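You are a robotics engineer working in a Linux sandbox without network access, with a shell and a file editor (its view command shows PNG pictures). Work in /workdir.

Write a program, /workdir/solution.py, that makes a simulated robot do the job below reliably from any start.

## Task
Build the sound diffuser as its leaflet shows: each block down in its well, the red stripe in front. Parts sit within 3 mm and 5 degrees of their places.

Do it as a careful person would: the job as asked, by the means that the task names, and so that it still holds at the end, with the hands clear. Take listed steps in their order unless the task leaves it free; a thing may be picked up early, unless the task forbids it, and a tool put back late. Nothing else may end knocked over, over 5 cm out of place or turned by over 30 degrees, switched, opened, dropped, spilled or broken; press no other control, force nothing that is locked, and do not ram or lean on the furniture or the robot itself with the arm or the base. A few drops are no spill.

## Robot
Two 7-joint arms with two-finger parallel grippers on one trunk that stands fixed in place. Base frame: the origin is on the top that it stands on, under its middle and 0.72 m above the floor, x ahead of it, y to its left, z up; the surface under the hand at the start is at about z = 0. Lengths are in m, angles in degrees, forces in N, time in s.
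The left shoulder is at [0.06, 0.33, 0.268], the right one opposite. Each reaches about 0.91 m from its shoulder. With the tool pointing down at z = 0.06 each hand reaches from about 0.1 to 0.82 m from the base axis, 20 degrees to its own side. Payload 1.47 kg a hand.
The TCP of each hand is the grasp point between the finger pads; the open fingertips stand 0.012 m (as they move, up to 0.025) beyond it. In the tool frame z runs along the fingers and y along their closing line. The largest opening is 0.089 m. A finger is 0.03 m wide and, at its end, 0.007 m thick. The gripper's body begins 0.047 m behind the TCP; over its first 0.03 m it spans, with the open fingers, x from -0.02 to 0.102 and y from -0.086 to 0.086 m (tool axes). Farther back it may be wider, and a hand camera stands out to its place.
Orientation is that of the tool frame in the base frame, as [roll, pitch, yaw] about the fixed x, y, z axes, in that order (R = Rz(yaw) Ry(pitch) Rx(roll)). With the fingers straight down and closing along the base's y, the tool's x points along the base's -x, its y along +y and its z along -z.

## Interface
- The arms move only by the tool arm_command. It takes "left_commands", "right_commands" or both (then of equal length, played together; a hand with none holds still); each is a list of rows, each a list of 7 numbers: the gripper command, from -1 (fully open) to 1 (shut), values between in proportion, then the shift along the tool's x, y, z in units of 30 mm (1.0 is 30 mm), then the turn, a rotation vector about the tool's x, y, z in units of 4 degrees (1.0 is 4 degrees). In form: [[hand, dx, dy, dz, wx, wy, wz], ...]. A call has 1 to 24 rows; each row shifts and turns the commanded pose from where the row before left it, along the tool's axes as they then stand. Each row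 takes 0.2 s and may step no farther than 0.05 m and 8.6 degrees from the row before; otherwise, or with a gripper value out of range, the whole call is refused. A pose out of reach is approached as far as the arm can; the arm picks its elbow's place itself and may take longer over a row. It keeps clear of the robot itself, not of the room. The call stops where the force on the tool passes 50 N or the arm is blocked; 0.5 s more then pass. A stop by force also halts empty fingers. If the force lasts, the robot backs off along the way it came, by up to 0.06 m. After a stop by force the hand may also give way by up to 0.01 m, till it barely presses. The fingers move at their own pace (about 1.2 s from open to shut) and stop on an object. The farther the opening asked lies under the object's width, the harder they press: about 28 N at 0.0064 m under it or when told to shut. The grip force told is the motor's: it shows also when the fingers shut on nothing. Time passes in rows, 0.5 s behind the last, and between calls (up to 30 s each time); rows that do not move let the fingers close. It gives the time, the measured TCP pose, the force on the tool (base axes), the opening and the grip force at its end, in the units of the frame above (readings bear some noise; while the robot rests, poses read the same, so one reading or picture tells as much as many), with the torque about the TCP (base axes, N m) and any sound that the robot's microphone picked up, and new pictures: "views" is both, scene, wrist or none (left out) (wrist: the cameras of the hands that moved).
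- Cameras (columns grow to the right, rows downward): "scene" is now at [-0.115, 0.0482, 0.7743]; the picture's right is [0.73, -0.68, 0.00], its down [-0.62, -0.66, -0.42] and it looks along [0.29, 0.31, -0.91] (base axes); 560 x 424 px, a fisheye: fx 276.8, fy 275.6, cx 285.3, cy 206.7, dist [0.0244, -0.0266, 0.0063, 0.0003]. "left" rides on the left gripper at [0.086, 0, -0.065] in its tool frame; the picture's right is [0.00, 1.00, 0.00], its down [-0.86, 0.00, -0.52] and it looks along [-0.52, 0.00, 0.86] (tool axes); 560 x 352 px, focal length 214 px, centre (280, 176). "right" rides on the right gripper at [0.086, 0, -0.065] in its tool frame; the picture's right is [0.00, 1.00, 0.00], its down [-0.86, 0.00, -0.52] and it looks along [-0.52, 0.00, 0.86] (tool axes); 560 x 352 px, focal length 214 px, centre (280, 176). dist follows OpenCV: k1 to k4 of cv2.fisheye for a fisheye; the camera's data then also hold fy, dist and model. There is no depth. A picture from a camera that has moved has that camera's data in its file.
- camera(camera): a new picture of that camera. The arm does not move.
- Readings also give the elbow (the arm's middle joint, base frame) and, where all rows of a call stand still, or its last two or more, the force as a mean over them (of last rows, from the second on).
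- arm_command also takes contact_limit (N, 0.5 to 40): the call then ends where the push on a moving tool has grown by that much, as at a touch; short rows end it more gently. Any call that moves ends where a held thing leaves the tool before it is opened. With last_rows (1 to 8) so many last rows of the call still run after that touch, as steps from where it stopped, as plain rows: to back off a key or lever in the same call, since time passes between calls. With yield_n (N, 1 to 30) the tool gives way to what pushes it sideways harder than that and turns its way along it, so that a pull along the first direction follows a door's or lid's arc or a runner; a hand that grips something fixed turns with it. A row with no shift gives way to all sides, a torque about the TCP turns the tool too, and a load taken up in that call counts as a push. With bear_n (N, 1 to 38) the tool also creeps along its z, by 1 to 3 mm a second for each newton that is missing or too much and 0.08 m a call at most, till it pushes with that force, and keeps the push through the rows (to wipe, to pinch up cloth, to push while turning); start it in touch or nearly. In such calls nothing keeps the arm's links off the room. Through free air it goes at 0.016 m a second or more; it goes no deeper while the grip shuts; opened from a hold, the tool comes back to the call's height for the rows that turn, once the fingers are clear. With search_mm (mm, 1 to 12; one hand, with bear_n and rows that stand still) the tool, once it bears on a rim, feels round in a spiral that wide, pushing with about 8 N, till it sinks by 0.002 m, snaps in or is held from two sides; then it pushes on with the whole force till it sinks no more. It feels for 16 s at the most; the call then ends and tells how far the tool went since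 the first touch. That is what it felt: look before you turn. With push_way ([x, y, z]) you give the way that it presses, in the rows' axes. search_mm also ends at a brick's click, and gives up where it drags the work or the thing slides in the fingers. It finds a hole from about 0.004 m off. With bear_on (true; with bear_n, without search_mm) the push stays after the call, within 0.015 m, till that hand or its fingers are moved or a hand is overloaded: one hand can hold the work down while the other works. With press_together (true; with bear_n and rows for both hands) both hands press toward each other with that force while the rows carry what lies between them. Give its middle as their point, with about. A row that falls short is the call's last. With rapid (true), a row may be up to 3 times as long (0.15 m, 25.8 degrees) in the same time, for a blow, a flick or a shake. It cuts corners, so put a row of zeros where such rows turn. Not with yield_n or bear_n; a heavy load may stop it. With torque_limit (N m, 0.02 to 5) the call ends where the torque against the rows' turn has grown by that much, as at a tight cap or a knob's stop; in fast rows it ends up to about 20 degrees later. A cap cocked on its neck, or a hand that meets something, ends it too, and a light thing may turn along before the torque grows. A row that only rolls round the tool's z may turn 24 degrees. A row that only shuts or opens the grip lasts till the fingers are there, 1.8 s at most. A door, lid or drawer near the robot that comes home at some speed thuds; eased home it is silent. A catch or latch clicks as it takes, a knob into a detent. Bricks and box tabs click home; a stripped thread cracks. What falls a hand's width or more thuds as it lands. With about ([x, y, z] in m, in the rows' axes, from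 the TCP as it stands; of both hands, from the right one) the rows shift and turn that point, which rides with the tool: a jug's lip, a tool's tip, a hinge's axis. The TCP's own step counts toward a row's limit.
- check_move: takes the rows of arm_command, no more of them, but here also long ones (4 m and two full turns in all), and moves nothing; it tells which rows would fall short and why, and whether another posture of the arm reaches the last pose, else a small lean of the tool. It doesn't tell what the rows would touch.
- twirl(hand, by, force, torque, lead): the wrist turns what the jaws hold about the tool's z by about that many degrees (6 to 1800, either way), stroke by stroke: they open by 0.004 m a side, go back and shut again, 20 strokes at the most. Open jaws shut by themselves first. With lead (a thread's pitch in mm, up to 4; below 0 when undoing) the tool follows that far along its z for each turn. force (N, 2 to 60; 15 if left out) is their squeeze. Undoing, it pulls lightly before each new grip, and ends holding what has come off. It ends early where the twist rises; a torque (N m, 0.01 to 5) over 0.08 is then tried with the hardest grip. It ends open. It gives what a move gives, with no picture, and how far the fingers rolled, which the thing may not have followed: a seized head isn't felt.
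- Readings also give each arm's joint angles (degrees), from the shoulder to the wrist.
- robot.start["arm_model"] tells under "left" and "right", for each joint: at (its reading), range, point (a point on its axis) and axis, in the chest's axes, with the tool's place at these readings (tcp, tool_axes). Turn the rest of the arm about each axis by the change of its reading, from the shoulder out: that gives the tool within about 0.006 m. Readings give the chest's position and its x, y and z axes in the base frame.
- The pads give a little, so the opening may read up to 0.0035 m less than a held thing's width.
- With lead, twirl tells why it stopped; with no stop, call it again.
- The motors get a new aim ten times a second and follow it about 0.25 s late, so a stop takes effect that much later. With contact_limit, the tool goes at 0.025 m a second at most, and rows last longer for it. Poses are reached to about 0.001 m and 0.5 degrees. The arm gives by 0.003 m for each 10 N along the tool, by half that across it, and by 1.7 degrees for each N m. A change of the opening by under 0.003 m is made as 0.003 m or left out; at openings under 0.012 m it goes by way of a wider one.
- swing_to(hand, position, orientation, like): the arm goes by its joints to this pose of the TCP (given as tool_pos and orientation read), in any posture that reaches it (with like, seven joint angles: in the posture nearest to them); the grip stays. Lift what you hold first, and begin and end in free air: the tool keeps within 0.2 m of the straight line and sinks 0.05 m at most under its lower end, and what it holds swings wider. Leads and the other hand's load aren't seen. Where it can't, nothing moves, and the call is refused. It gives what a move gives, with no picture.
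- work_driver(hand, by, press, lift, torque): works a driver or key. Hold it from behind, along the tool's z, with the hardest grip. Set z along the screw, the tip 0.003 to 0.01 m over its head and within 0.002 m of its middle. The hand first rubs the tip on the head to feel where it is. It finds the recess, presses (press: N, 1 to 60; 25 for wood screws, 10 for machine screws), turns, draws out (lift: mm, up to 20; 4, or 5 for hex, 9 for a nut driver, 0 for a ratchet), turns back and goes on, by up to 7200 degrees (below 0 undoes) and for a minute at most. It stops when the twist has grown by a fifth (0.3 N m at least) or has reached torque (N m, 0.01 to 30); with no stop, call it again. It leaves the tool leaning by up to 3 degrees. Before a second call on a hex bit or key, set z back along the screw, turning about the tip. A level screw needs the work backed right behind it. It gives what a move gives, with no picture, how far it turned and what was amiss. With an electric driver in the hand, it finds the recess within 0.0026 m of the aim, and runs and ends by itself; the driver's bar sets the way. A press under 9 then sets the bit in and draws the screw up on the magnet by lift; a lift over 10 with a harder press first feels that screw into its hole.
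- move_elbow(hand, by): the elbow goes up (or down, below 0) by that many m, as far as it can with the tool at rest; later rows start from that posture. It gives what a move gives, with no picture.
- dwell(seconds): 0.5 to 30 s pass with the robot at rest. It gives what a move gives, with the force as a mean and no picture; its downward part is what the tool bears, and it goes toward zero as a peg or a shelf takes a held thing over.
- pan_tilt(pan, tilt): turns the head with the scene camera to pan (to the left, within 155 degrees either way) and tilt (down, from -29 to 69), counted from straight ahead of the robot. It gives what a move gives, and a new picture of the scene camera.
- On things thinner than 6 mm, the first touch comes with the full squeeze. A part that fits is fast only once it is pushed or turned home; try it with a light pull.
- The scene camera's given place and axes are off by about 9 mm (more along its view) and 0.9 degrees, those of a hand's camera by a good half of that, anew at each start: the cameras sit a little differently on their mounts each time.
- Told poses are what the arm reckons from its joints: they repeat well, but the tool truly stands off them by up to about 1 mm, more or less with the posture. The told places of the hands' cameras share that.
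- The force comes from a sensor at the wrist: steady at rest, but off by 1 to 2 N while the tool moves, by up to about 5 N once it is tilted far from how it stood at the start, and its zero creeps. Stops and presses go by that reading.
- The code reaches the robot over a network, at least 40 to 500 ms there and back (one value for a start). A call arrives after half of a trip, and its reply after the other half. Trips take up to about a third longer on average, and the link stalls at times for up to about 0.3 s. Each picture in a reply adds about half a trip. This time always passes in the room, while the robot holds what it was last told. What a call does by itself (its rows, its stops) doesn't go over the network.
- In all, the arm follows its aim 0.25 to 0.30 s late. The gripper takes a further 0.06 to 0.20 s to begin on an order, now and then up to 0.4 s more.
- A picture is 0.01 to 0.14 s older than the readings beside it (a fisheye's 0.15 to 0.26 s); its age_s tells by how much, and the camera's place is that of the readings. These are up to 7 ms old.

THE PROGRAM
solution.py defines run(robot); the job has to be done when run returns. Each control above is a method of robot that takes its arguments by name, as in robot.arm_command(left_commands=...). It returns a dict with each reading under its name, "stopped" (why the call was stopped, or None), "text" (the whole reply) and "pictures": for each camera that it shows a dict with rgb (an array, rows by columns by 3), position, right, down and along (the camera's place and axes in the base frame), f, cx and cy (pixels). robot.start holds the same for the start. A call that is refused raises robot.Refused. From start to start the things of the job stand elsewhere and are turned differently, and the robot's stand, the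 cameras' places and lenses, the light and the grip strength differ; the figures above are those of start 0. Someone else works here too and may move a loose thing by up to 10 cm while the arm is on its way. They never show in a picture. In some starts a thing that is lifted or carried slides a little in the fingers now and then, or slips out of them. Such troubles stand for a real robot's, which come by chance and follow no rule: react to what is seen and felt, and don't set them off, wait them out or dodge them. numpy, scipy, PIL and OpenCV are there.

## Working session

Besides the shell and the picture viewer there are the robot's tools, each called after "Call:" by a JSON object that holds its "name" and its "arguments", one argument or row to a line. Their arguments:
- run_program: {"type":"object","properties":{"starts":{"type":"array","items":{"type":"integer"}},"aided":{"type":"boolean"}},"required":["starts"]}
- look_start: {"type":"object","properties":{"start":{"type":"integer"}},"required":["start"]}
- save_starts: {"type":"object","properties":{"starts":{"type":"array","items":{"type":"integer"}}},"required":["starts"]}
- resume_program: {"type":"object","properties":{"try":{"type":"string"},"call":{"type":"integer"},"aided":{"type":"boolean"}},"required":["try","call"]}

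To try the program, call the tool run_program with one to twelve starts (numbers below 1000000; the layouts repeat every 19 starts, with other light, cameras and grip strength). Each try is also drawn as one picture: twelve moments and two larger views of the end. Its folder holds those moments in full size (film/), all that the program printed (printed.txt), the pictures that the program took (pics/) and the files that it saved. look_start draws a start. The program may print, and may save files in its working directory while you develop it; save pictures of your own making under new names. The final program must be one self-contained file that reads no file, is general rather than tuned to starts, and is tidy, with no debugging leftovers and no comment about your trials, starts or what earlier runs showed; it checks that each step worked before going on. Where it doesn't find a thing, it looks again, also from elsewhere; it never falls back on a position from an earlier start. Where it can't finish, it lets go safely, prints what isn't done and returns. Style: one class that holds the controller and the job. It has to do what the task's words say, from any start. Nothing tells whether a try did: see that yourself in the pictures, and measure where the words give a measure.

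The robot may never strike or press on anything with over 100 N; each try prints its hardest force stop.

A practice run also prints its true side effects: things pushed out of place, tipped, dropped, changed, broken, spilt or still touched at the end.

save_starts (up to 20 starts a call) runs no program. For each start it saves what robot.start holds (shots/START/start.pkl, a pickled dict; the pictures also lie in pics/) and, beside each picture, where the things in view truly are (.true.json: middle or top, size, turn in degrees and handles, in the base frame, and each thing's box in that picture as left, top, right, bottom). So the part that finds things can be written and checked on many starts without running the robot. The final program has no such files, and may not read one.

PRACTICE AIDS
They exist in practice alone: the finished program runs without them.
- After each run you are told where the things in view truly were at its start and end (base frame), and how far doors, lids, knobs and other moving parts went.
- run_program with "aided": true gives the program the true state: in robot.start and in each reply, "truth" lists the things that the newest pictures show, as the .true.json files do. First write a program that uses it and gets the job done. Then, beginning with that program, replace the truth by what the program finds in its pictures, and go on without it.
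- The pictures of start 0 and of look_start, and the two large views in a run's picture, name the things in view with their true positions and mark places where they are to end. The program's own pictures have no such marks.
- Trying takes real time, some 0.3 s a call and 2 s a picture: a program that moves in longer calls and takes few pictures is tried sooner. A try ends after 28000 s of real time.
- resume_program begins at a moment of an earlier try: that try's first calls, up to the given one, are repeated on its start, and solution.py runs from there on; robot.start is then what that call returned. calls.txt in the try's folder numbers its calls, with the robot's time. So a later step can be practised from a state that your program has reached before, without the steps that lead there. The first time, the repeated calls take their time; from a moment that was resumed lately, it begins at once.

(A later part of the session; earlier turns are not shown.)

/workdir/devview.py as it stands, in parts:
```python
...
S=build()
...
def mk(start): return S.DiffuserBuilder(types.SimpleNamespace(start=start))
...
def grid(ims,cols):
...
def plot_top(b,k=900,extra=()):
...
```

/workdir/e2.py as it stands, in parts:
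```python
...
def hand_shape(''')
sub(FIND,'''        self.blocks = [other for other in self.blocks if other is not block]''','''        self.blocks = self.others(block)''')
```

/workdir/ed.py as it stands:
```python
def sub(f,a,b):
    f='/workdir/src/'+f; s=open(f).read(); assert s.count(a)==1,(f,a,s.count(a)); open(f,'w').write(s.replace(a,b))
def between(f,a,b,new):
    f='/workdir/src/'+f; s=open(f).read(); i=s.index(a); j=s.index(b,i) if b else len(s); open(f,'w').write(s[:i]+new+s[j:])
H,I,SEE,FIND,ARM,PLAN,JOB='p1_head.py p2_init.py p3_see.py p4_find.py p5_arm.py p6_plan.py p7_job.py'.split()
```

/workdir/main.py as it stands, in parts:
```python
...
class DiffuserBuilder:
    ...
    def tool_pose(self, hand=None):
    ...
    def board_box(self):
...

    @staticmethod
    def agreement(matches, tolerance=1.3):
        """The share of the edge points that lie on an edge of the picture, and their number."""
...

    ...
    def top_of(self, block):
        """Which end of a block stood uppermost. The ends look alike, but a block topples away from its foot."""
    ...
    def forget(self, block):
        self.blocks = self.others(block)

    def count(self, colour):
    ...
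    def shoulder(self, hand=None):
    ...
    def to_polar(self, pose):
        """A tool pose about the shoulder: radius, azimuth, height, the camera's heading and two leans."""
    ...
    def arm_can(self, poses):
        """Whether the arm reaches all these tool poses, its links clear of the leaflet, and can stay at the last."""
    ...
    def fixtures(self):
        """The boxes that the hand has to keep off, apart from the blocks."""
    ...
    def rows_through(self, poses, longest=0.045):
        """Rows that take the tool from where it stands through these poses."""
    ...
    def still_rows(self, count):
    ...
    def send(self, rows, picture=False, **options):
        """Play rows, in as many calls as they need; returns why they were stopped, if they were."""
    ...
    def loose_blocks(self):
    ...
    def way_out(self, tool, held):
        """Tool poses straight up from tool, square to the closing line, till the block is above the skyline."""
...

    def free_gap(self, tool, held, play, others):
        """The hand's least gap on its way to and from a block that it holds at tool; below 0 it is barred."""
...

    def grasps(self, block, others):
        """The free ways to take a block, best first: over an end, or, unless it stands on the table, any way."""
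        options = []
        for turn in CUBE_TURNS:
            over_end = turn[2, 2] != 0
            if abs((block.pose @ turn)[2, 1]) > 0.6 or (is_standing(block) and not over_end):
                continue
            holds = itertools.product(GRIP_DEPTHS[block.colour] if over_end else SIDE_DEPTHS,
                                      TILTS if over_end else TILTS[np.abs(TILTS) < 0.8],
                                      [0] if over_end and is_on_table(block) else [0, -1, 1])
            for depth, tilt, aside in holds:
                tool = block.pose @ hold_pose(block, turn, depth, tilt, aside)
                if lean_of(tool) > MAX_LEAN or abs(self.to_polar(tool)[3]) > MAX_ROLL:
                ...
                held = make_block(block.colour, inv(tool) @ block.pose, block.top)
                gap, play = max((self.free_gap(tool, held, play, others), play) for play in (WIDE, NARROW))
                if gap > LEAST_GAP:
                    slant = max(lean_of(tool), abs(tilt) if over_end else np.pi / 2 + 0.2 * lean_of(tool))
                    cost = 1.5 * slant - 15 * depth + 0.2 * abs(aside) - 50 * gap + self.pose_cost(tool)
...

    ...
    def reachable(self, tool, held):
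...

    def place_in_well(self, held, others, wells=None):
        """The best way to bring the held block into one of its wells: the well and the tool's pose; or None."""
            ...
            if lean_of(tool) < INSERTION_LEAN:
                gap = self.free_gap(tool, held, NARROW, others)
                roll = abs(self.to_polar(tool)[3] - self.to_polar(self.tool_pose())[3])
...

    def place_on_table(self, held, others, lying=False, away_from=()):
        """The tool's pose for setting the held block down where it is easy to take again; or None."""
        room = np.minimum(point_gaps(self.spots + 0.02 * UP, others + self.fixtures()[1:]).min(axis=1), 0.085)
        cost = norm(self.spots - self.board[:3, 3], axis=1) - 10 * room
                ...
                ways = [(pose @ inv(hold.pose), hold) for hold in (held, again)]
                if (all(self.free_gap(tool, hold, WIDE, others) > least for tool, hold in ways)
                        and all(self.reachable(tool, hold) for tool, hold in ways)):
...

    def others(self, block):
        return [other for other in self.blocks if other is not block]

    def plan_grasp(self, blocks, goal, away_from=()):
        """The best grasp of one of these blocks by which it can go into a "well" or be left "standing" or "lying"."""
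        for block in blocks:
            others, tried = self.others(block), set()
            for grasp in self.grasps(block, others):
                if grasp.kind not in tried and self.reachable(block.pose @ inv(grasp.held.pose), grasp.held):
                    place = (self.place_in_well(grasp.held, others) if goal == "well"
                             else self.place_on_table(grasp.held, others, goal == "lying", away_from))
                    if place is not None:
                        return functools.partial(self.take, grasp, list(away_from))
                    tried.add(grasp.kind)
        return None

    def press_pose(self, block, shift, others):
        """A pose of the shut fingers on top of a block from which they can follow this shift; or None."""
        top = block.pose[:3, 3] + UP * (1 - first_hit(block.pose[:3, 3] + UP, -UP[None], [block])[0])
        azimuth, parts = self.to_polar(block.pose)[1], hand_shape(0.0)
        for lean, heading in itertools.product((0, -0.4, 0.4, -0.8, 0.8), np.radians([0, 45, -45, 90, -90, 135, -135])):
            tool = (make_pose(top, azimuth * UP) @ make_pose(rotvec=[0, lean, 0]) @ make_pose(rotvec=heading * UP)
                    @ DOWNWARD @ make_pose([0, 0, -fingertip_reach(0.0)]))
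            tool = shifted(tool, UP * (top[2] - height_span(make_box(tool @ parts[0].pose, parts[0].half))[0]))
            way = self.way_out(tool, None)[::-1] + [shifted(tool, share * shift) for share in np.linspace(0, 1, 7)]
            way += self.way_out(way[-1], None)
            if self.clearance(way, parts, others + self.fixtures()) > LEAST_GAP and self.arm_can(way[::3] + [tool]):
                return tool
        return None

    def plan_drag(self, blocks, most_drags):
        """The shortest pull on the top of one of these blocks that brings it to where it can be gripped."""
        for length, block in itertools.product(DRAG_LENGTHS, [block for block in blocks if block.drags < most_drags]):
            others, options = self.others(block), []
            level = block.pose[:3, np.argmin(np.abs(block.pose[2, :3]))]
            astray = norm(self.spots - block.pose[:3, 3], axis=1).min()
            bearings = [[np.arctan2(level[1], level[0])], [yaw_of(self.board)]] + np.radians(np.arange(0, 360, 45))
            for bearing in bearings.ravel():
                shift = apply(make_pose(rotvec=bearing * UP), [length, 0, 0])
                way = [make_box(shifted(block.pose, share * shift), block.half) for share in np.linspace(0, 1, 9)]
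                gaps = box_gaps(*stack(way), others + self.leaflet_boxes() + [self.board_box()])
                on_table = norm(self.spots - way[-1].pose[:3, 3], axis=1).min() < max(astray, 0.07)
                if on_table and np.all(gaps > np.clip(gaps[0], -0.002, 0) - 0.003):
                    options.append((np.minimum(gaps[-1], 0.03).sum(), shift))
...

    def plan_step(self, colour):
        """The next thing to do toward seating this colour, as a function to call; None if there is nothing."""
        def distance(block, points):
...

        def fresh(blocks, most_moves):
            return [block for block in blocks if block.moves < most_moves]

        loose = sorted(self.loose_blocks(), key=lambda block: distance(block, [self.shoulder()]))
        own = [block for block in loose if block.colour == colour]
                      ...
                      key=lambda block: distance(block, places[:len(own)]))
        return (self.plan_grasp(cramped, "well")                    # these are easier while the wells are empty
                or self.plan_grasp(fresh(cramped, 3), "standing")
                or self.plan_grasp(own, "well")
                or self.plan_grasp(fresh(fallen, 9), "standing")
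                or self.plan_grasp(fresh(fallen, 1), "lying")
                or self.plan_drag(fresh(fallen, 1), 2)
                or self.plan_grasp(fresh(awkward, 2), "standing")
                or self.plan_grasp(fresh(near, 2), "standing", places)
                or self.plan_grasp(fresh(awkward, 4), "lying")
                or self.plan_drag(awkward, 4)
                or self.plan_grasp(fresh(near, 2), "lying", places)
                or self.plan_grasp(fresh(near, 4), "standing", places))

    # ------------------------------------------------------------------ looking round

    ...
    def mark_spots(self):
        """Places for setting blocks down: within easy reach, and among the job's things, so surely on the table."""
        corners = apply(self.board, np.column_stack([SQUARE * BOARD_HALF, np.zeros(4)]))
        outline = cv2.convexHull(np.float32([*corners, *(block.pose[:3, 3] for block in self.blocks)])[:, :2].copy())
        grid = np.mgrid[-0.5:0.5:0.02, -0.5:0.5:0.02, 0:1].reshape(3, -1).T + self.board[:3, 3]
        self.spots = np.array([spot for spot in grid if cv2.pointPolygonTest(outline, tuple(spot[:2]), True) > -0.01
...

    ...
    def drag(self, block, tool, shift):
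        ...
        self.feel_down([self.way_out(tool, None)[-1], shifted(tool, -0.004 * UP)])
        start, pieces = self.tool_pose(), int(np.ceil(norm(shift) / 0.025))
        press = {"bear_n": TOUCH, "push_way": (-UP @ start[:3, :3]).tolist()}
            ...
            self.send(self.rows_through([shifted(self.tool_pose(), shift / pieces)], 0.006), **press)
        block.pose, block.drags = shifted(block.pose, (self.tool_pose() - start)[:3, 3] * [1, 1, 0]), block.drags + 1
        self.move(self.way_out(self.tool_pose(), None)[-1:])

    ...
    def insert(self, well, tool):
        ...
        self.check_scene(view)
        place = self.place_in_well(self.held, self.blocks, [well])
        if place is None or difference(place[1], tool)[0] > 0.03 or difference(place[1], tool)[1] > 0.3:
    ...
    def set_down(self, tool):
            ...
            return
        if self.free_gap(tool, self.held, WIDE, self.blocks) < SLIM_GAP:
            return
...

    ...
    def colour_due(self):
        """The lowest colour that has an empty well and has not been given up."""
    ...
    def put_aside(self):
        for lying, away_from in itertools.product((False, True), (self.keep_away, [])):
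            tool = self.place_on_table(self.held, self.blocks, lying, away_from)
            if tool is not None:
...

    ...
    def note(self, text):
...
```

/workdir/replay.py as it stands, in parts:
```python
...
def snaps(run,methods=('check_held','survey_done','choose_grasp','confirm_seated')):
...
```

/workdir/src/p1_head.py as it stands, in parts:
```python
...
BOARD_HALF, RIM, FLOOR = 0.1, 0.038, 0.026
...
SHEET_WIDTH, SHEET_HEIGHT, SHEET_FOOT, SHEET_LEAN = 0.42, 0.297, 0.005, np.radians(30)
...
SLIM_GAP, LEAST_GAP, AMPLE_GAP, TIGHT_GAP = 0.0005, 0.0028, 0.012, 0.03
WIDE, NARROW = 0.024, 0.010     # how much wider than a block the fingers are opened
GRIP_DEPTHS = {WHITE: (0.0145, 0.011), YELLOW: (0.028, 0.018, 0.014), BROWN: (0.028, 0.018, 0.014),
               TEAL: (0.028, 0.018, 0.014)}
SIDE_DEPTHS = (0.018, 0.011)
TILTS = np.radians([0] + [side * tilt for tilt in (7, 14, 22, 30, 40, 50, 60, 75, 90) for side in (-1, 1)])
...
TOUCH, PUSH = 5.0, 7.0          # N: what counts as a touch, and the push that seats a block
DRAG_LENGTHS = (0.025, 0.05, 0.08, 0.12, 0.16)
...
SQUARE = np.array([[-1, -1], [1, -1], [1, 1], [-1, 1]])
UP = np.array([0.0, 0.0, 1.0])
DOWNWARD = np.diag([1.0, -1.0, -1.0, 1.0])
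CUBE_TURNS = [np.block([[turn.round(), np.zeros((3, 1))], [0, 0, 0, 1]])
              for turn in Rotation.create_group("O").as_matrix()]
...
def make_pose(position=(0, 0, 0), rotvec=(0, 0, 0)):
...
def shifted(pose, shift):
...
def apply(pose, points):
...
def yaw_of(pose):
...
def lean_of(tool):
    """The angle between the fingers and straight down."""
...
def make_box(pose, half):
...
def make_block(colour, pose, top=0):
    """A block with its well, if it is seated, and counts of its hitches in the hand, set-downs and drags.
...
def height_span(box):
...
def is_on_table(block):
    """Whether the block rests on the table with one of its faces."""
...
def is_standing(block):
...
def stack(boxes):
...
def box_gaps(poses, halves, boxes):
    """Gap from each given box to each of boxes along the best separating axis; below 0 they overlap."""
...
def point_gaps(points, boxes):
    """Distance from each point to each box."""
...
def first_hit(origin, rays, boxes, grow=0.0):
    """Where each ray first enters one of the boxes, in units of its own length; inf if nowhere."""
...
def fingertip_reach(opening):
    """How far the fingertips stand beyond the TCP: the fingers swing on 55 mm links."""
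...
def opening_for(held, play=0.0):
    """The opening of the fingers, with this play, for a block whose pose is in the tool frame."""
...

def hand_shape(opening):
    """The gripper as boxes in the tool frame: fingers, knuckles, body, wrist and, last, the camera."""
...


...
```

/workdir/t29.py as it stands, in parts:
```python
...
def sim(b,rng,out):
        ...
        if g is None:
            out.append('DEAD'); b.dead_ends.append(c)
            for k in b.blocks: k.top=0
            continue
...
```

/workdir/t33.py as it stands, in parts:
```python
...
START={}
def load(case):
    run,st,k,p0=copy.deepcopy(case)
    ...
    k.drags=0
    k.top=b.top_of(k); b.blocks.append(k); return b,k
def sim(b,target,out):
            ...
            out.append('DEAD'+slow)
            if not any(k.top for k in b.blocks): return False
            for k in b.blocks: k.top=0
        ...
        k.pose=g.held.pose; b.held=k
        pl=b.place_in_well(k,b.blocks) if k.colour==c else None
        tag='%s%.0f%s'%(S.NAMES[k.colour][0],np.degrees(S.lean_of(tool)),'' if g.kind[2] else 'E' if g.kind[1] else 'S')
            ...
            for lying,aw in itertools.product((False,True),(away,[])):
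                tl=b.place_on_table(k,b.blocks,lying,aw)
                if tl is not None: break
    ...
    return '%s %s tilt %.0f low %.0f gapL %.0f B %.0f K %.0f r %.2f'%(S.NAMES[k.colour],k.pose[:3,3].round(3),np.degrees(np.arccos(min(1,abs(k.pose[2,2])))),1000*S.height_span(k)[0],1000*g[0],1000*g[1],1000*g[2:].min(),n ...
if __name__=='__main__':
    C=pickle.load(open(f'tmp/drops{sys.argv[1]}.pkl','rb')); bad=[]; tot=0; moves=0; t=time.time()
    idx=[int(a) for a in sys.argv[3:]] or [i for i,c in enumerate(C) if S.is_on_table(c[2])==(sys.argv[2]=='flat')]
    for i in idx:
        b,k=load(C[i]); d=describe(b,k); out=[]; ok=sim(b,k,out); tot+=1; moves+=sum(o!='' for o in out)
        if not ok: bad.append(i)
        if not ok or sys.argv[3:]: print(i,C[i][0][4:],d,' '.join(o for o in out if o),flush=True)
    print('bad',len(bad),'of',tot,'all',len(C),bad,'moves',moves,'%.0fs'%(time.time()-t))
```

View /workdir/tmp.png

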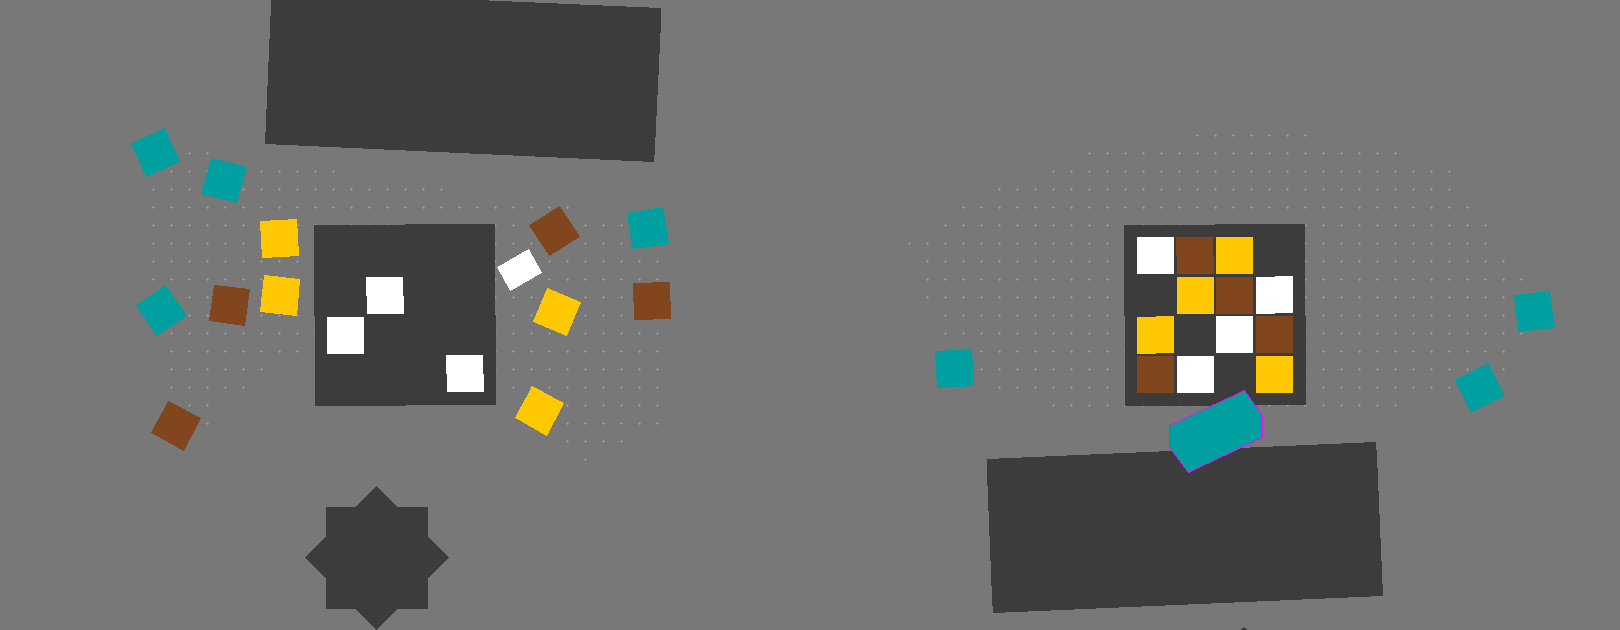

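```bash
cd /workdir; cat > e4.py <<'E'
from ed import *
sub(H,'def hand_shape(opening):','@functools.cache\ndef hand_shape(opening):')
between(PLAN,'    def free_gap(','    def grasps(','''    def free_gap(self, tool, held, play, obstacles):
        """The hand's least gap on its way to and from a block that it holds at tool; below 0 it is barred."""
        gap = self.clearance([tool], hand_shape(opening_for(held)), obstacles)
        if gap < SLIM_GAP:
            return gap
        way, block = self.way_out(tool, held), make_box(tool @ held.pose, held.half)
        sunk = box_gaps(*stack([block]), obstacles)[0] < -0.003
        if self.clearance(way[1:], [held], list(itertools.compress(obstacles, ~sunk))) < -0.003:
            return -1.0
        return min(gap, self.clearance(way, hand_shape(opening_for(held, play)), obstacles + [block]))

''')
s=open('src/'+PLAN).read()
s=s.replace('def grasps(self, block, others):','def grasps(self, block, obstacles):').replace('self.free_gap(tool, held, play, others), play','self.free_gap(tool, held, play, obstacles), play')
s=s.replace('def place_in_well(self, held, others, wells=None)','def place_in_well(self, held, obstacles, wells=None)').replace('self.free_gap(tool, held, NARROW, others)','self.free_gap(tool, held, NARROW, obstacles)')
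s=s.replace('def place_on_table(self, held, others, lying','def place_on_table(self, held, obstacles, lying').replace('self.free_gap(tool, hold, WIDE, others)','self.free_gap(tool, hold, WIDE, obstacles)')
s=s.replace('point_gaps(self.spots + 0.02 * UP, others + self.fixtures()[1:])','point_gaps(self.spots + 0.02 * UP, obstacles[1:])')
open('src/'+PLAN,'w').write(s)
between(PLAN,'    def others(','    def plan_step(','''    def plan_grasp(self, blocks, goal, away_from=()):
        """The best grasp of one of these blocks by which it can go into a "well" or be left "standing" or "lying"."""
        for block in blocks:
            obstacles, tried = self.obstacles(block), set()
            for grasp in self.grasps(block, obstacles):
                if grasp.kind not in tried and self.reachable(block.pose @ inv(grasp.held.pose), grasp.held):
                    place = (self.place_in_well(grasp.held, obstacles) if goal == "well"
                             else self.place_on_table(grasp.held, obstacles, goal == "lying", away_from))
                    if place is not None:
                        return functools.partial(self.take, grasp, list(away_from))
                    tried.add(grasp.kind)
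        return None

    def press_pose(self, block, shift):
        """A pose of the shut fingers on top of a block from which they can follow this shift; or None."""
        top = block.pose[:3, 3] + UP * (1 - first_hit(block.pose[:3, 3] + UP, -UP[None], [block])[0])
        outward, parts = make_pose(top, self.to_polar(block.pose)[1] * UP), hand_shape(0.0)
        for lean, heading in itertools.product((0, -0.4, 0.4, -0.8, 0.8), (0, 0.8, -0.8, 1.6, -1.6, 2.4, -2.4)):
            tool = (outward @ make_pose(rotvec=[0, lean, 0]) @ make_pose(rotvec=heading * UP) @ DOWNWARD
                    @ make_pose(-fingertip_reach(0.0) * UP))
            tool = shifted(tool, UP * (top[2] - height_span(make_box(tool @ parts[0].pose, parts[0].half))[0]))
            way = self.way_out(tool, None)[::-1] + [shifted(tool, share * shift) for share in np.linspace(0, 1, 7)]
            way += self.way_out(way[-1], None)
            if self.clearance(way, parts, self.obstacles(block)) > LEAST_GAP and self.arm_can(way[::3] + [tool]):
                return tool
        return None

    def drag_shifts(self, block, length, give):
        """Shifts of this length that keep a block on the table and push no neighbour by over give; roomiest first."""
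        level = block.pose[:3, np.argmin(np.abs(block.pose[2, :3]))]
        bearings = [[np.arctan2(level[1], level[0])], [yaw_of(self.board)]] + np.radians(np.arange(0, 360, 45))
        astray, options = norm(self.spots - block.pose[:3, 3], axis=1).min(), []
        for bearing in bearings.ravel():
            shift = apply(make_pose(rotvec=bearing * UP), [length, 0, 0])
            way = [make_box(shifted(block.pose, share * shift), block.half) for share in np.linspace(0, 1, 9)]
            gaps = box_gaps(*stack(way), self.obstacles(block))
            on_table = norm(self.spots - way[-1].pose[:3, 3], axis=1).min() < max(astray, 0.07)
            if on_table and np.all(gaps > np.minimum(gaps[0], 0) - give):
                options.append((np.minimum(gaps[-1], 0.03).sum(), shift))
        return [shift for _, shift in sorted(options, key=lambda option: -option[0])]

    def plan_drag(self, blocks, blindly=False):
        """The shortest pull on the top of one of these blocks that brings it to where it can be gripped."""
        blocks = [block for block in blocks if box_gaps(*stack([block]), [self.board_box()]).min() > -0.006]
        for length, block in itertools.product([0.03] if blindly else DRAG_LENGTHS, blocks):
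            for shift in self.drag_shifts(block, length, 0.02 if blindly else 0.003)[:6]:
                tool, moved = self.press_pose(block, shift), make_block(block.colour, shifted(block.pose, 0.8 * shift))
                if tool is not None and (blindly or any(self.reachable(moved.pose @ inv(grasp.held.pose), grasp.held)
                                                        for grasp in self.grasps(moved, self.obstacles(block))[::3])):
                    return functools.partial(self.drag, block, tool, shift)
        return None

''')
between(PLAN,'        def fresh(','        loose = sorted','''        def fresh(blocks, moves=np.inf, drags=np.inf):
            return [block for block in blocks if block.moves < moves and block.drags < drags]

''')
between(PLAN,'        return (self.plan_grasp(cramped, "well")',None,'''        return (self.plan_grasp(cramped, "well")                    # these are easier while the wells are empty
                or self.plan_grasp(fresh(cramped, moves=3), "standing")
                or self.plan_grasp(own, "well")
                or self.plan_grasp(fallen, "standing")
                or self.plan_grasp(fresh(fallen, moves=1), "lying")
                or self.plan_drag(fresh(fallen, moves=1, drags=1))
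                or self.plan_grasp(fresh(awkward, moves=2), "standing")
                or self.plan_grasp(fresh(near, moves=2), "standing", places)
                or self.plan_grasp(fresh(awkward, moves=4), "lying")
                or self.plan_drag(fresh(awkward, drags=3))
                or self.plan_grasp(fresh(near, moves=2), "lying", places)
                or self.plan_grasp(fresh(near, moves=4), "standing", places)
                or self.plan_drag(fresh(awkward, drags=5), blindly=True))
''')
sub(FIND,'''        self.blocks = self.others(block)''','''        self.blocks = [other for other in self.blocks if other is not block]''')
sub(ARM,'''    @staticmethod
    def clearance(''','''    def obstacles(self, but=None):
        """The fixtures, with the table top first, and the blocks."""
        return self.fixtures() + [block for block in self.blocks if block is not but]

    @staticmethod
    def clearance(''')
s=open('src/'+JOB).read()
s=s.replace('self.place_in_well(self.held, self.blocks','self.place_in_well(self.held, self.obstacles()').replace('self.place_on_table(self.held, self.blocks','self.place_on_table(self.held, self.obstacles()').replace('WIDE, self.blocks)','WIDE, self.obstacles())')
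open('src/'+JOB,'w').write(s)
sub(JOB,'''        corners = apply(self.board, np.column_stack([SQUARE * BOARD_HALF, np.zeros(4)]))
        outline = cv2.convexHull(np.float32([*corners, *(block.pose[:3, 3] for block in self.blocks)])[:, :2].copy())
''','''        points = [*apply(self.board, np.column_stack([SQUARE * BOARD_HALF, np.zeros(4)])),
                  *apply(self.leaflet, on_sheet([[-SHEET_WIDTH / 2, 0], [SHEET_WIDTH / 2, 0]])),
                  *(block.pose[:3, 3] for block in self.blocks)]
        outline = cv2.convexHull(np.float32(points)[:, :2].copy())
''')
E
python3 e4.py
sed -i 's/b.place_in_well(k,b.blocks)/b.place_in_well(k,b.obstacles())/; s/b.place_on_table(k,b.blocks,/b.place_on_table(k,b.obstacles(),/' t33.py
python3 - <<'E'
s=open('/workdir/t33.py').read()
s=s.replace("    k.top=b.top_of(k);","    if 'start7' in run: b.spots=SPOTS7(b)\n    k.top=b.top_of(k);")
s=s.replace("def load(case):","""_S7=[]
def SPOTS7(b):
    if not _S7:
        c=mk(START['018_start7']); vars(c).update(copy.deepcopy([s for s in snaps('018_start7') if s['name']=='survey'][0]['after'])); c.mark_spots(); _S7.append(c.spots)
    return _S7[0]
def load(case):""")
s=s.replace("if S.is_on_table(c[2])==(sys.argv[2]=='flat')]","if (S.is_on_table(c[2])==(sys.argv[2]=='flat')) and (sys.argv[2]!='flat' or tight(c))]")
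s=s.replace("if __name__","""def tight(c):
    b,k=load(c); return S.box_gaps(*S.stack([k]),b.obstacles(k)[1:]).min()<(0.004 if S.is_standing(k) else 0.012) or not .2<np.linalg.norm((k.pose[:3,3]-b.shoulder())[:2])<.68
if __name__""")
s=s.replace("if not ok or sys.argv[3:]:","if not ok or sys.argv[3:] or sum(o!='' for o in out)>5:")
open('/workdir/t33.py','w').write(s)
E
export OMP_NUM_THREADS=1 OPENBLAS_NUM_THREADS=1
(timeout 550 python3 t33.py 3 odd 94 174 237 260 266 376 490 553 > o1.txt 2>&1 & sleep 2; timeout 550 python3 t33.py 1 flat 21 34 35 59  92  169  179 > o2.txt 2>&1; wait; cat o1.txt o2.txt)
```

```text
94 start7 white [ 0.346 -0.485  0.045] tilt 56 low 13 gapL 143 B -4 K -1 r 0.33 w42E_* w40^* w0!
174 start11 brown [0.36  0.479 0.027] tilt 90 low -0 gapL -0 B -0 K 19 r 0.33 drag25/0 b16E_* b40^* b0!
237 start11 yellow [0.513 0.359 0.053] tilt 90 low 26 gapL 160 B -12 K 1 r 0.45 DEAD DEAD
260 start11 yellow [0.478 0.386 0.052] tilt 90 low 26 gapL 124 B -12 K 1 r 0.42 DEAD DEAD
266 start11 white [0.564 0.381 0.05 ] tilt 24 low 26 gapL 208 B -12 K 1 r 0.51 w24^* w0!
376 start11 teal [0.357 0.361 0.041] tilt 72 low -0 gapL -0 B -0 K 10 r 0.30 drag30/0 drag30/0 drag30/0 drag30/0 drag30/0 DEAD DEAD
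490 start11 yellow [0.508 0.392 0.053] tilt 81 low 26 gapL 144 B -12 K 8 r 0.45 y12S_* y50^* y0!
553 start4 teal [0.414 0.4   0.076] tilt 90 low 56 gapL 55 B 18 K -0 r 0.36 t0_* t40^* t0!
bad 3 of 8 all 571 [237, 260, 376] moves 26 53s
21 start7 white [ 0.297 -0.495  0.02 ] tilt 90 low 0 gapL 195 B 9 K 2 r 0.29 drag80/0 w7S_* w40^* w0!
34 start7 white [ 0.38  -0.488  0.02 ] tilt 90 low 0 gapL 112 B 3 K 16 r 0.36 b0^ drag25/0 y0^(20s) w7E_*(7s) w40^* w0!
35 start7 teal [ 0.108 -0.313  0.02 ] tilt 90 low 0 gapL 367 B 72 K 88 r 0.05 DEAD DEAD
59 start11 brown [0.359 0.4   0.02 ] tilt 90 low -0 gapL 8 B 2 K 16 r 0.31 drag50/0 b0E_* b40^* b0!
92 start7 yellow [ 0.365 -0.233  0.02 ] tilt 90 low -0 gapL 134 B 3 K 1 r 0.32 drag25/0 y30_* y40^* y0!
169 start4 teal [0.402 0.249 0.02 ] tilt 90 low -0 gapL 20 B 3 K 17 r 0.35 drag25/0 t30^* t0!
179 start10 white [0.804 0.678 0.02 ] tilt 90 low -0 gapL 447 B 224 K 229 r 0.82 drag25/46(12s) w40_* w40^* w0!
bad 1 of 7 all 196 [35] moves 27 94s
```

```bash
cd /workdir; export OMP_NUM_THREADS=1 OPENBLAS_NUM_THREADS=1; cat > t34.py <<'E'
from t33 import *
C=pickle.load(open(f'tmp/drops{sys.argv[1]}.pkl','rb'))
for i in sys.argv[2:]:
    b,k=load(C[int(i)]); print(i,describe(b,k),'top',k.top,'due',b.colour_due(),[ (x.colour,x.moves) for x in b.loose_blocks()]); O=b.obstacles(k)
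    G=b.grasps(k,O); print('  grasps',len(G))
    for g in G[:4]:
        tool=k.pose@np.linalg.inv(g.held.pose)
        print('   lean %.0f'%np.degrees(S.lean_of(tool)),np.round(g.kind,3),'reach',b.reachable(tool,g.held),'stand',b.place_on_table(g.held,O) is not None,'lie',b.place_on_table(g.held,O,True) is not None)
E
python3 t34.py 3 237 260
```

```text
237 yellow [0.513 0.359 0.053] tilt 90 low 26 gapL 160 B -12 K 1 r 0.45 top 1.0 due 5 [(7, 0), (7, 0), (7, 0), (7, 0), (6, 0), (6, 0), (6, 0), (6, 0), (5, 0), (5, 0), (5, 0)]
  grasps 67
   lean 25 [ 0.    -1.     0.     0.     0.011 -0.698  0.   ] reach True stand False lie True
   lean 15 [ 0.    -1.     0.     0.     0.011  0.698  0.   ] reach True stand False lie True
   lean 15 [ 0.    -1.     0.     0.     0.011  0.698  1.   ] reach True stand False lie True
   lean 5 [ 0.    -1.     0.     0.     0.011  0.524  0.   ] reach True stand False lie True
260 yellow [0.478 0.386 0.052] tilt 90 low 26 gapL 124 B -12 K 1 r 0.42 top 1.0 due 5 [(7, 0), (7, 0), (7, 0), (7, 0), (6, 0), (6, 0), (6, 0), (6, 0), (5, 0), (5, 0)]
  grasps 32
   lean 1 [0.    1.    0.    0.    0.011 0.384 0.   ] reach True stand False lie True
   lean 1 [ 0.    -1.     0.     0.     0.011 -0.384  0.   ] reach True stand False lie True
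   lean 9 [0.    1.    0.    0.    0.011 0.524 0.   ] reach True stand False lie True
   lean 9 [ 0.    -1.     0.     0.     0.011 -0.524  0.   ] reach True stand False lie True
```

```bash
cd /workdir; cat > e5.py <<'E'
from ed import *
between(PLAN,'        cramped = [block for block in own','        near = sorted','''        propped = [block for block in loose if not is_on_table(block)]
        awkward = [block for block in loose if block.colour == colour or not is_on_table(block)]
        fallen = [block for block in awkward if not is_standing(block)]
        urgent = [block for block in awkward if not is_on_table(block) or distance(block, [self.shoulder()]) < 0.2]
''')
between(PLAN,'        return (self.plan_grasp(cramped, "well")','                or self.plan_grasp(own, "well")','''        return (self.plan_grasp([block for block in urgent if block.colour == colour], "well")
                or self.plan_grasp(fresh(urgent, moves=3), "standing")      # fuller wells would be in the way
                or self.plan_grasp(fresh(propped, moves=3), "lying")
''')
E
python3 e5.py
export OMP_NUM_THREADS=1 OPENBLAS_NUM_THREADS=1
(timeout 570 python3 t33.py 5 odd > o1.txt 2>&1 & sleep 2; timeout 570 python3 t33.py 6 odd > o2.txt 2>&1; wait; cat o1.txt o2.txt)
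```

```text
5 start7 brown [ 0.368 -0.38   0.075] tilt 80 low 48 gapL 123 B 10 K -1 r 0.31 DEAD DEAD
241 start7 yellow [ 0.347 -0.296  0.057] tilt 21 low 26 gapL 157 B -12 K 0 r 0.29 DEAD DEAD
249 start4 teal [0.347 0.38  0.031] tilt 89 low 6 gapL -0 B -0 K 12 r 0.29 DEAD DEAD
511 start4 white [0.493 0.372 0.047] tilt 19 low 26 gapL 137 B -12 K 17 r 0.44 y0^ DEAD DEAD
628 start4 brown [0.445 0.272 0.046] tilt 45 low 2 gapL 81 B -16 K -0 r 0.39 DEAD DEAD
637 start4 yellow [0.497 0.412 0.051] tilt 90 low 26 gapL 130 B -12 K 1 r 0.44 DEAD DEAD
bad 6 of 90 all 669 [5, 241, 249, 511, 628, 637] moves 155 253s
bad 0 of 90 all 664 [] moves 150 198s
```

```bash
cd /workdir; export OMP_NUM_THREADS=1 OPENBLAS_NUM_THREADS=1
(timeout 570 python3 t33.py 5 flat > o1.txt 2>&1 & sleep 2; timeout 570 python3 t33.py 6 flat > o2.txt 2>&1; wait; cat o1.txt o2.txt)
```

```text
70 start7 white [ 0.148 -0.421  0.015] tilt 0 low -0 gapL 343 B 56 K 67 r 0.13 y0^ y50^ y0^ drag25/23 y0^ w30^* w0!
135 start7 white [ 0.343 -0.483  0.02 ] tilt 90 low -0 gapL 150 B 1 K 11 r 0.32 y7^ drag25/0 b0^(12s) w7E_*(29s) w40^* w0!
149 start11 white [0.563 0.232 0.015] tilt 0 low -0 gapL 201 B 2 K 42 r 0.51 y0^ b0^ b0^ y0^ drag25/0 w0!
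349 start7 white [ 0.38  -0.493  0.02 ] tilt 90 low -0 gapL 113 B 13 K 7 r 0.36 drag50/0 y7^ b0^ y0^ y0^ drag25/0 w7E_*(30s) w40^* w0!
354 start7 yellow [ 0.092 -0.366  0.02 ] tilt 90 low -0 gapL 398 B 107 K 131 r 0.05 b0^ DEAD DEAD
20 start3 white [0.45  0.499 0.015] tilt 0 low -0 gapL 90 B 1 K 23 r 0.42 b0^ y0^ y0^ y0^ drag25/0 w0!
140 start1 white [0.477 0.514 0.015] tilt 0 low -0 gapL 122 B -0 K 2 r 0.46 y14^ b0^ b0^ t0^ t0^ y0^ drag25/0 w0!
238 start3 teal [0.35  0.324 0.02 ] tilt 90 low 0 gapL 3 B 14 K 29 r 0.29 DEAD DEAD
378 start7 white [ 0.162 -0.424  0.015] tilt 0 low 0 gapL 329 B 41 K 57 r 0.14 y0^ y50^ y0^ drag25/23 w30^* w0!
440 start7 yellow [ 0.365 -0.212  0.026] tilt 0 low -0 gapL 135 B 21 K 2 r 0.33 t0^ t0^ t0^ b0^ b0^ drag25/0 y0!
```

```bash
cd /workdir; export OMP_NUM_THREADS=1 OPENBLAS_NUM_THREADS=1; cat > t36.py <<'E'
from t33 import *
ims=[]
for a in sys.argv[1:]:
    f,i=a.split(':'); C=pickle.load(open(f'tmp/drops{f}.pkl','rb'))
    b,k=load(C[int(i)]); print(a,describe(b,k)); O=b.obstacles(k)
    G=b.grasps(k,O); print('  grasps',len(G),'reach',sum(b.reachable(k.pose@np.linalg.inv(g.held.pose),g.held) for g in G[:40]),'shifts',[len(b.drag_shifts(k,l,0.003)) for l in S.DRAG_LENGTHS],'press',b.press_pose(k,np.zeros(3)) is not None)
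    old=S.LEAST_GAP; S.LEAST_GAP=0.0005; print('  slim',len(b.grasps(k,O)),b.press_pose(k,np.zeros(3)) is not None); S.LEAST_GAP=old
    im=plot_top(b,1400,extra=[k]); h,w=im.shape[:2]; ims.append(im[h//2-230:h//2+270,w//2-200:w//2+200])
cv2.imwrite('tmp.png',grid(ims,4))
E
python3 t36.py 5:5 5:241 5:249 5:511 5:628 5:637 6:238
```

```text
5:5 brown [ 0.368 -0.38   0.075] tilt 80 low 48 gapL 123 B 10 K -1 r 0.31
  grasps 0 reach 0 shifts [0, 0, 0, 0, 0] press True
  slim 1 True
5:241 yellow [ 0.347 -0.296  0.057] tilt 21 low 26 gapL 157 B -12 K 0 r 0.29
  grasps 0 reach 0 shifts [2, 2, 2, 2, 0] press True
  slim 3 True
5:249 teal [0.347 0.38  0.031] tilt 89 low 6 gapL -0 B -0 K 12 r 0.29
  grasps 0 reach 0 shifts [4, 4, 4, 4, 4] press True
  slim 0 True
5:511 white [0.493 0.372 0.047] tilt 19 low 26 gapL 137 B -12 K 17 r 0.44
  grasps 0 reach 0 shifts [14, 8, 4, 4, 2] press True
  slim 49 True
5:628 brown [0.445 0.272 0.046] tilt 45 low 2 gapL 81 B -16 K -0 r 0.39
  grasps 0 reach 0 shifts [5, 5, 4, 3, 3] press True
  slim 1 True
5:637 yellow [0.497 0.412 0.051] tilt 90 low 26 gapL 130 B -12 K 1 r 0.44
  grasps 2 reach 0 shifts [0, 0, 0, 0, 0] press True
  slim 8 True
6:238 teal [0.35  0.324 0.02 ] tilt 90 low 0 gapL 3 B 14 K 29 r 0.29
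  grasps 0 reach 0 shifts [4, 4, 3, 3, 2] press True
  slim 0 True
```

View /workdir/tmp.png

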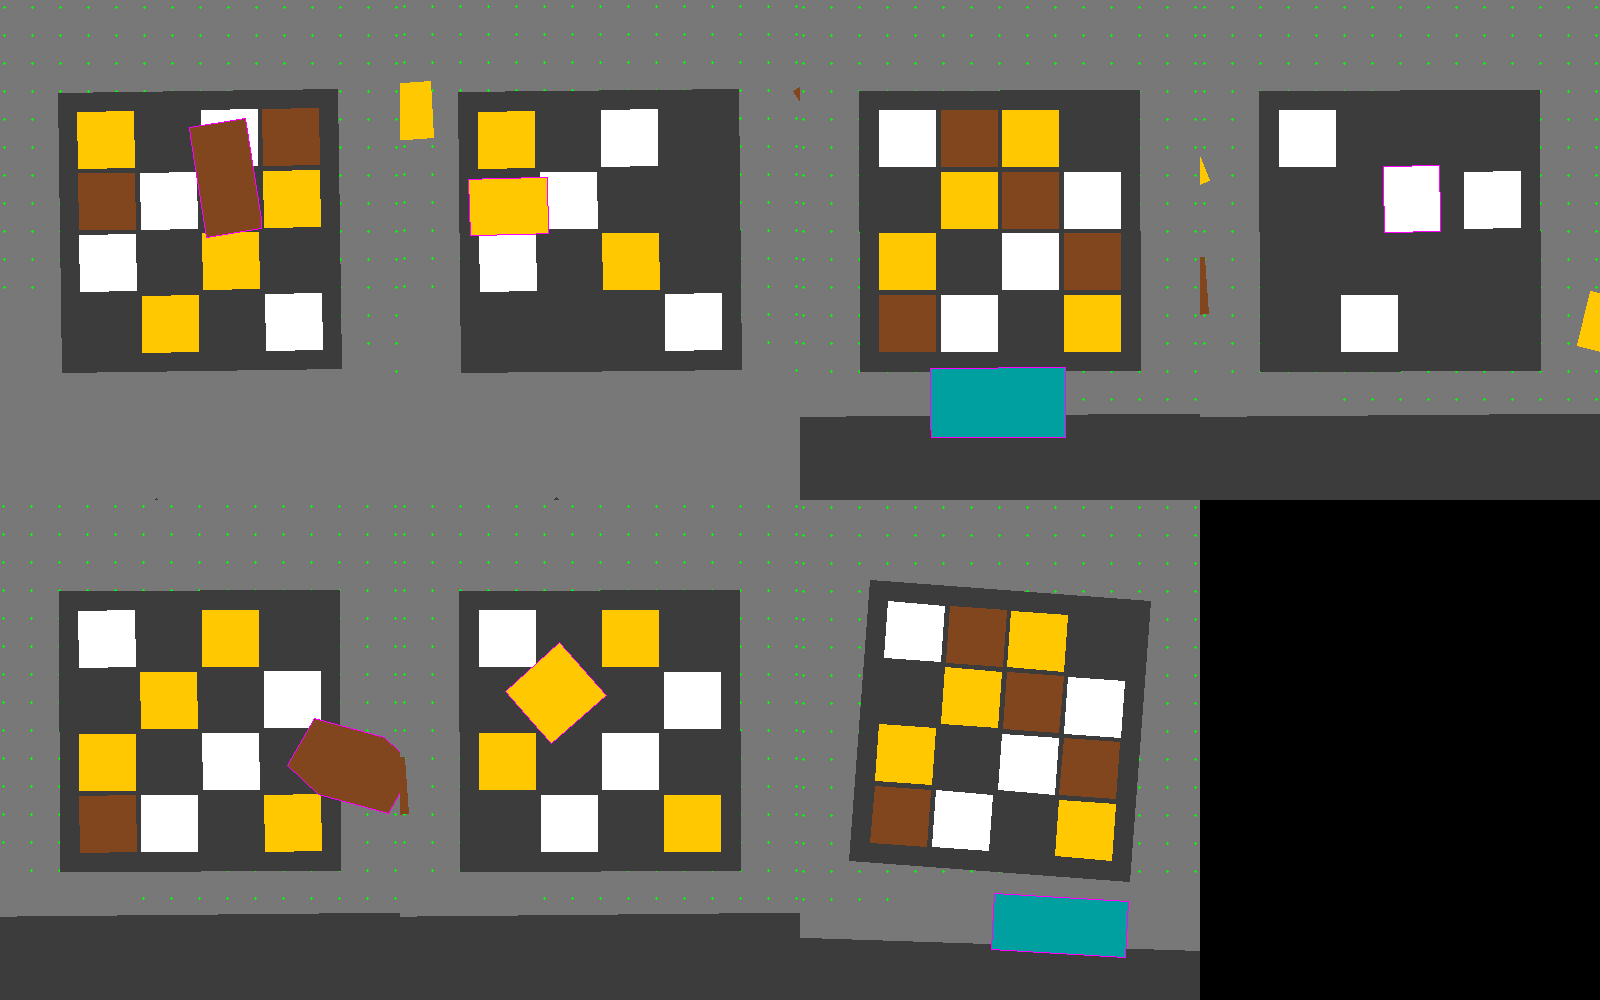

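```bash
cd /workdir; cat > e6.py <<'E'
from ed import *
between(PLAN,'    def drag_shifts(','    def plan_step(','''    def plan_drag(self, blocks, blindly=False):
        """The pull on the top of one of these blocks that gains it the most room and brings it within easy reach.

        A blind pull is short; it may push neighbours and need not gain anything.
        """
        lengths, give, least = ([0.02], 0.02, -1.0) if blindly else (DRAG_LENGTHS, 0.003, 0.012)
        options = []
        for block in blocks:
            level = block.pose[:3, np.argmin(np.abs(block.pose[2, :3]))]
            bearings = [[np.arctan2(level[1], level[0])], [yaw_of(self.board)]] + np.radians(np.arange(0, 360, 45))
            for length, bearing in itertools.product(lengths, bearings.ravel()):
                shift = apply(make_pose(rotvec=bearing * UP), [length, 0, 0])
                way = [make_box(shifted(block.pose, share * shift), block.half) for share in np.linspace(0, 1, 9)]
                gaps = box_gaps(*stack(way), self.obstacles(block))
                astray = [max(norm((self.spots - box.pose[:3, 3])[:, :2], axis=1).min(), 0.02) for box in way]
                room = np.minimum(gaps, 0.035).sum(axis=1) - 2 * np.array(astray)
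                gain = room[-1] - room[0] - 0.05 * length
                if gain > least and np.all(gaps > np.clip(gaps[0], -0.007, 0) - give):
                    options.append((gain, block, shift))
        for _, block, shift in sorted(options, key=lambda option: -option[0])[:20]:
            tool = self.press_pose(block, shift)
            if tool is not None:
                return functools.partial(self.drag, block, tool, shift)
        return None

''')
between(PLAN,'        propped = [block','        near = sorted','''        awkward = [block for block in loose if block.colour == colour or not is_on_table(block)]
        fallen = [block for block in awkward if not is_standing(block)]
        urgent = [block for block in awkward if not is_standing(block) or distance(block, [self.shoulder()]) < 0.2]
''')
between(PLAN,'        return (self.plan_grasp([block for block in urgent',None,'''        # The urgent ones come first, because fuller wells would be in the hand's way.
        return (self.plan_grasp([block for block in urgent if block.colour == colour], "well")
                or self.plan_grasp(fresh(urgent, moves=4), "standing")
                or self.plan_grasp(fresh(fallen, moves=1), "lying")
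                or self.plan_drag(fresh(urgent, moves=1, drags=2))
                or self.plan_grasp(own, "well")
                or self.plan_grasp(fallen, "standing")
                or self.plan_grasp(fresh(awkward, moves=2), "standing")
                or self.plan_grasp(fresh(near, moves=2), "standing", places)
                or self.plan_grasp(fresh(awkward, moves=4), "lying")
                or self.plan_drag(fresh(awkward, drags=3))
                or self.plan_grasp(fresh(near, moves=2), "lying", places)
                or self.plan_grasp(fresh(near, moves=4), "standing", places)
                or (self.plan_drag(fresh(awkward, drags=5), blindly=True) if colour in self.dead_ends else None))
''')
sub(PLAN,'''        options = []
        for turn in CUBE_TURNS:
''','''        options, desperate = [], self.colour_due() in self.dead_ends
        for turn in CUBE_TURNS:
''')
sub(PLAN,'''            holds = itertools.product(GRIP_DEPTHS[block.colour] if over_end else SIDE_DEPTHS,
                                      TILTS if over_end else TILTS[np.abs(TILTS) < 0.8],
                                      [0] if over_end and is_on_table(block) else [0, -1, 1])
            for depth, tilt, aside in holds:
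''','''            depths = (GRIP_DEPTHS[block.colour] if over_end else SIDE_DEPTHS) + (LEAST_DEPTH,) * desperate
            tilts = TILTS if over_end else TILTS[np.abs(TILTS) < 0.8]
            asides = [0] if over_end and is_on_table(block) else [0, -1, 1]
            for depth, tilt, aside in itertools.product(depths, tilts, asides):
''')
sub(PLAN,'''                if gap > LEAST_GAP:
                    slant''','''                if gap > (SLIM_GAP if desperate else LEAST_GAP):
                    slant''')
sub(H,'SIDE_DEPTHS = (0.018, 0.011)','SIDE_DEPTHS, LEAST_DEPTH = (0.018, 0.011), 0.008')
between(JOB,'        start, pieces = ','        block.pose, block.drags','''        press = {"bear_n": TOUCH, "push_way": (-UP @ tool[:3, :3]).tolist()}
        self.send(self.still_rows(4), **press)
        start, pieces = self.tool_pose(), int(np.ceil(norm(shift) / 0.018))
        for _ in range(pieces):
            force = self.reading[self.hand + "_contact_force"]
            self.note(f"drag {shift.round(3)} at {(self.tool_pose() - tool)[:3, 3].round(4)} F {force}")  # DEV
            if self.tool_pose()[2, 3] < max(start[2, 3] - 0.006, tool[2, 3] - 0.01) or norm(force[:2]) > 2 * TOUCH:
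                break
            self.send(self.rows_through([shifted(self.tool_pose(), shift / pieces)], 0.006), **press)
''')
E
python3 e6.py
python3 - <<'E'
s=open('/workdir/t33.py').read()
s=s.replace("if not any(k.top for k in b.blocks): return False","b.dead_ends.append(c)\n            if b.dead_ends.count(c)>=2: return False")
s=s.replace("def tight(c):\n    b,k=load(c); return","def tight(c):\n    b,k=load(c); return (not S.is_standing(k) or hash(k.pose[0,3])%3==0) and (").replace("[:2])<.68\n","[:2])<.68)\n").replace("        if not ok: bad.append(i)","        if not ok: bad.append(i)\n        if time.time()-t>520: print('stopped at',i); break")
open('/workdir/t33.py','w').write(s)
E
export OMP_NUM_THREADS=1 OPENBLAS_NUM_THREADS=1
(timeout 570 python3 t33.py 5 odd 5 241 249 511 628 637 70 135 149 349 354 > o1.txt 2>&1 & sleep 2; (python3 t33.py 6 flat 20 140 238 378 440; python3 t33.py 3 odd 94 174 237 260 376 553; python3 t33.py 1 flat 21 33 34 59 92 169 179) > o2.txt 2>&1; wait; cat o1.txt o2.txt)
```

```text
5 start7 brown [ 0.368 -0.38   0.075] tilt 80 low 48 gapL 123 B 10 K -1 r 0.31 DEAD b5S_* b40^* b0!
241 start7 yellow [ 0.347 -0.296  0.057] tilt 21 low 26 gapL 157 B -12 K 0 r 0.29 DEAD y22!
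249 start4 teal [0.347 0.38  0.031] tilt 89 low 6 gapL -0 B -0 K 12 r 0.29 drag160/0 t16_* t40^* t0!
511 start4 white [0.493 0.372 0.047] tilt 19 low 26 gapL 137 B -12 K 17 r 0.44 y0^ DEAD w12!
628 start4 brown [0.445 0.272 0.046] tilt 45 low 2 gapL 81 B -16 K -0 r 0.39 DEAD b36S_* b40^* b0!
637 start4 yellow [0.497 0.412 0.051] tilt 90 low 26 gapL 130 B -12 K 1 r 0.44 DEAD y47E_* y50^* y0!
70 start7 white [ 0.148 -0.421  0.015] tilt 0 low -0 gapL 343 B 56 K 67 r 0.13 drag160/23 w0!
135 start7 white [ 0.343 -0.483  0.02 ] tilt 90 low -0 gapL 150 B 1 K 11 r 0.32 y7^ drag50/0 b0^(37s) w40_* w40^* w0!
149 start11 white [0.563 0.232 0.015] tilt 0 low -0 gapL 201 B 2 K 42 r 0.51 y0^ b0^ b0^ y0^ drag50/0 w0!
349 start7 white [ 0.38  -0.493  0.02 ] tilt 90 low -0 gapL 113 B 13 K 7 r 0.36 b0^ drag50/0(11s) y0^(34s) t0^(44s) w40_* w40^* w0!
354 start7 yellow [ 0.092 -0.366  0.02 ] tilt 90 low -0 gapL 398 B 107 K 131 r 0.05 b0^ DEAD DEAD
bad 1 of 11 all 669 [354] moves 45 195s
20 start3 white [0.45  0.499 0.015] tilt 0 low -0 gapL 90 B 1 K 23 r 0.42 b0^ y0^ y0^ y0^ drag50/0 w0!
140 start1 white [0.477 0.514 0.015] tilt 0 low -0 gapL 122 B -0 K 2 r 0.46 y14^ b0^ b0^ t0^ t0^ y0^ drag50/0 w0!
238 start3 teal [0.35  0.324 0.02 ] tilt 90 low 0 gapL 3 B 14 K 29 r 0.29 drag160/0 drag160/0 t30^* t0!
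378 start7 white [ 0.162 -0.424  0.015] tilt 0 low 0 gapL 329 B 41 K 57 r 0.14 drag120/23 w0!
440 start7 yellow [ 0.365 -0.212  0.026] tilt 0 low -0 gapL 135 B 21 K 2 r 0.33 t0^ t0^ t0^ b0^ b0^ drag50/0 y0!
bad 0 of 5 all 664 [] moves 27 17s
94 start7 white [ 0.346 -0.485  0.045] tilt 56 low 13 gapL 143 B -4 K -1 r 0.33 w42E_* w40^* w0!
174 start11 brown [0.36  0.479 0.027] tilt 90 low -0 gapL -0 B -0 K 19 r 0.33 drag80/0 b48_* b40^* b0!
237 start11 yellow [0.513 0.359 0.053] tilt 90 low 26 gapL 160 B -12 K 1 r 0.45 y25E_* y30^* y0!
260 start11 yellow [0.478 0.386 0.052] tilt 90 low 26 gapL 124 B -12 K 1 r 0.42 y1E_* y50^* y0!
376 start11 teal [0.357 0.361 0.041] tilt 72 low -0 gapL -0 B -0 K 10 r 0.30 drag160/0 drag50/0 t34S_* t40^* t0!
553 start4 teal [0.414 0.4   0.076] tilt 90 low 56 gapL 55 B 18 K -0 r 0.36 t0S_* t40^* t0!
bad 0 of 6 all 571 [] moves 21 31s
21 start7 white [ 0.297 -0.495  0.02 ] tilt 90 low 0 gapL 195 B 9 K 2 r 0.29 drag80/0 w7S_* (7s) w40^* w0!
33 start10 white [0.902 0.361 0.015] tilt 0 low 0 gapL 534 B 288 K 251 r 0.84 drag160/46 w0!
34 start7 white [ 0.38  -0.488  0.02 ] tilt 90 low 0 gapL 112 B 3 K 16 r 0.36 b0^ drag80/0 t0^(29s) w30_* w40^* w0!
59 start11 brown [0.359 0.4   0.02 ] tilt 90 low -0 gapL 8 B 2 K 16 r 0.31 b0E_* b40^* b0!
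92 start7 yellow [ 0.365 -0.233  0.02 ] tilt 90 low -0 gapL 134 B 3 K 1 r 0.32 drag50/0 y30_* y30^* y0!
169 start4 teal [0.402 0.249 0.02 ] tilt 90 low -0 gapL 20 B 3 K 17 r 0.35 drag50/0 t30^* t0!
179 start10 white [0.804 0.678 0.02 ] tilt 90 low -0 gapL 447 B 224 K 229 r 0.82 drag160/46(9s) w40_* w40^* w0!
bad 0 of 7 all 196 [] moves 27 89s
```

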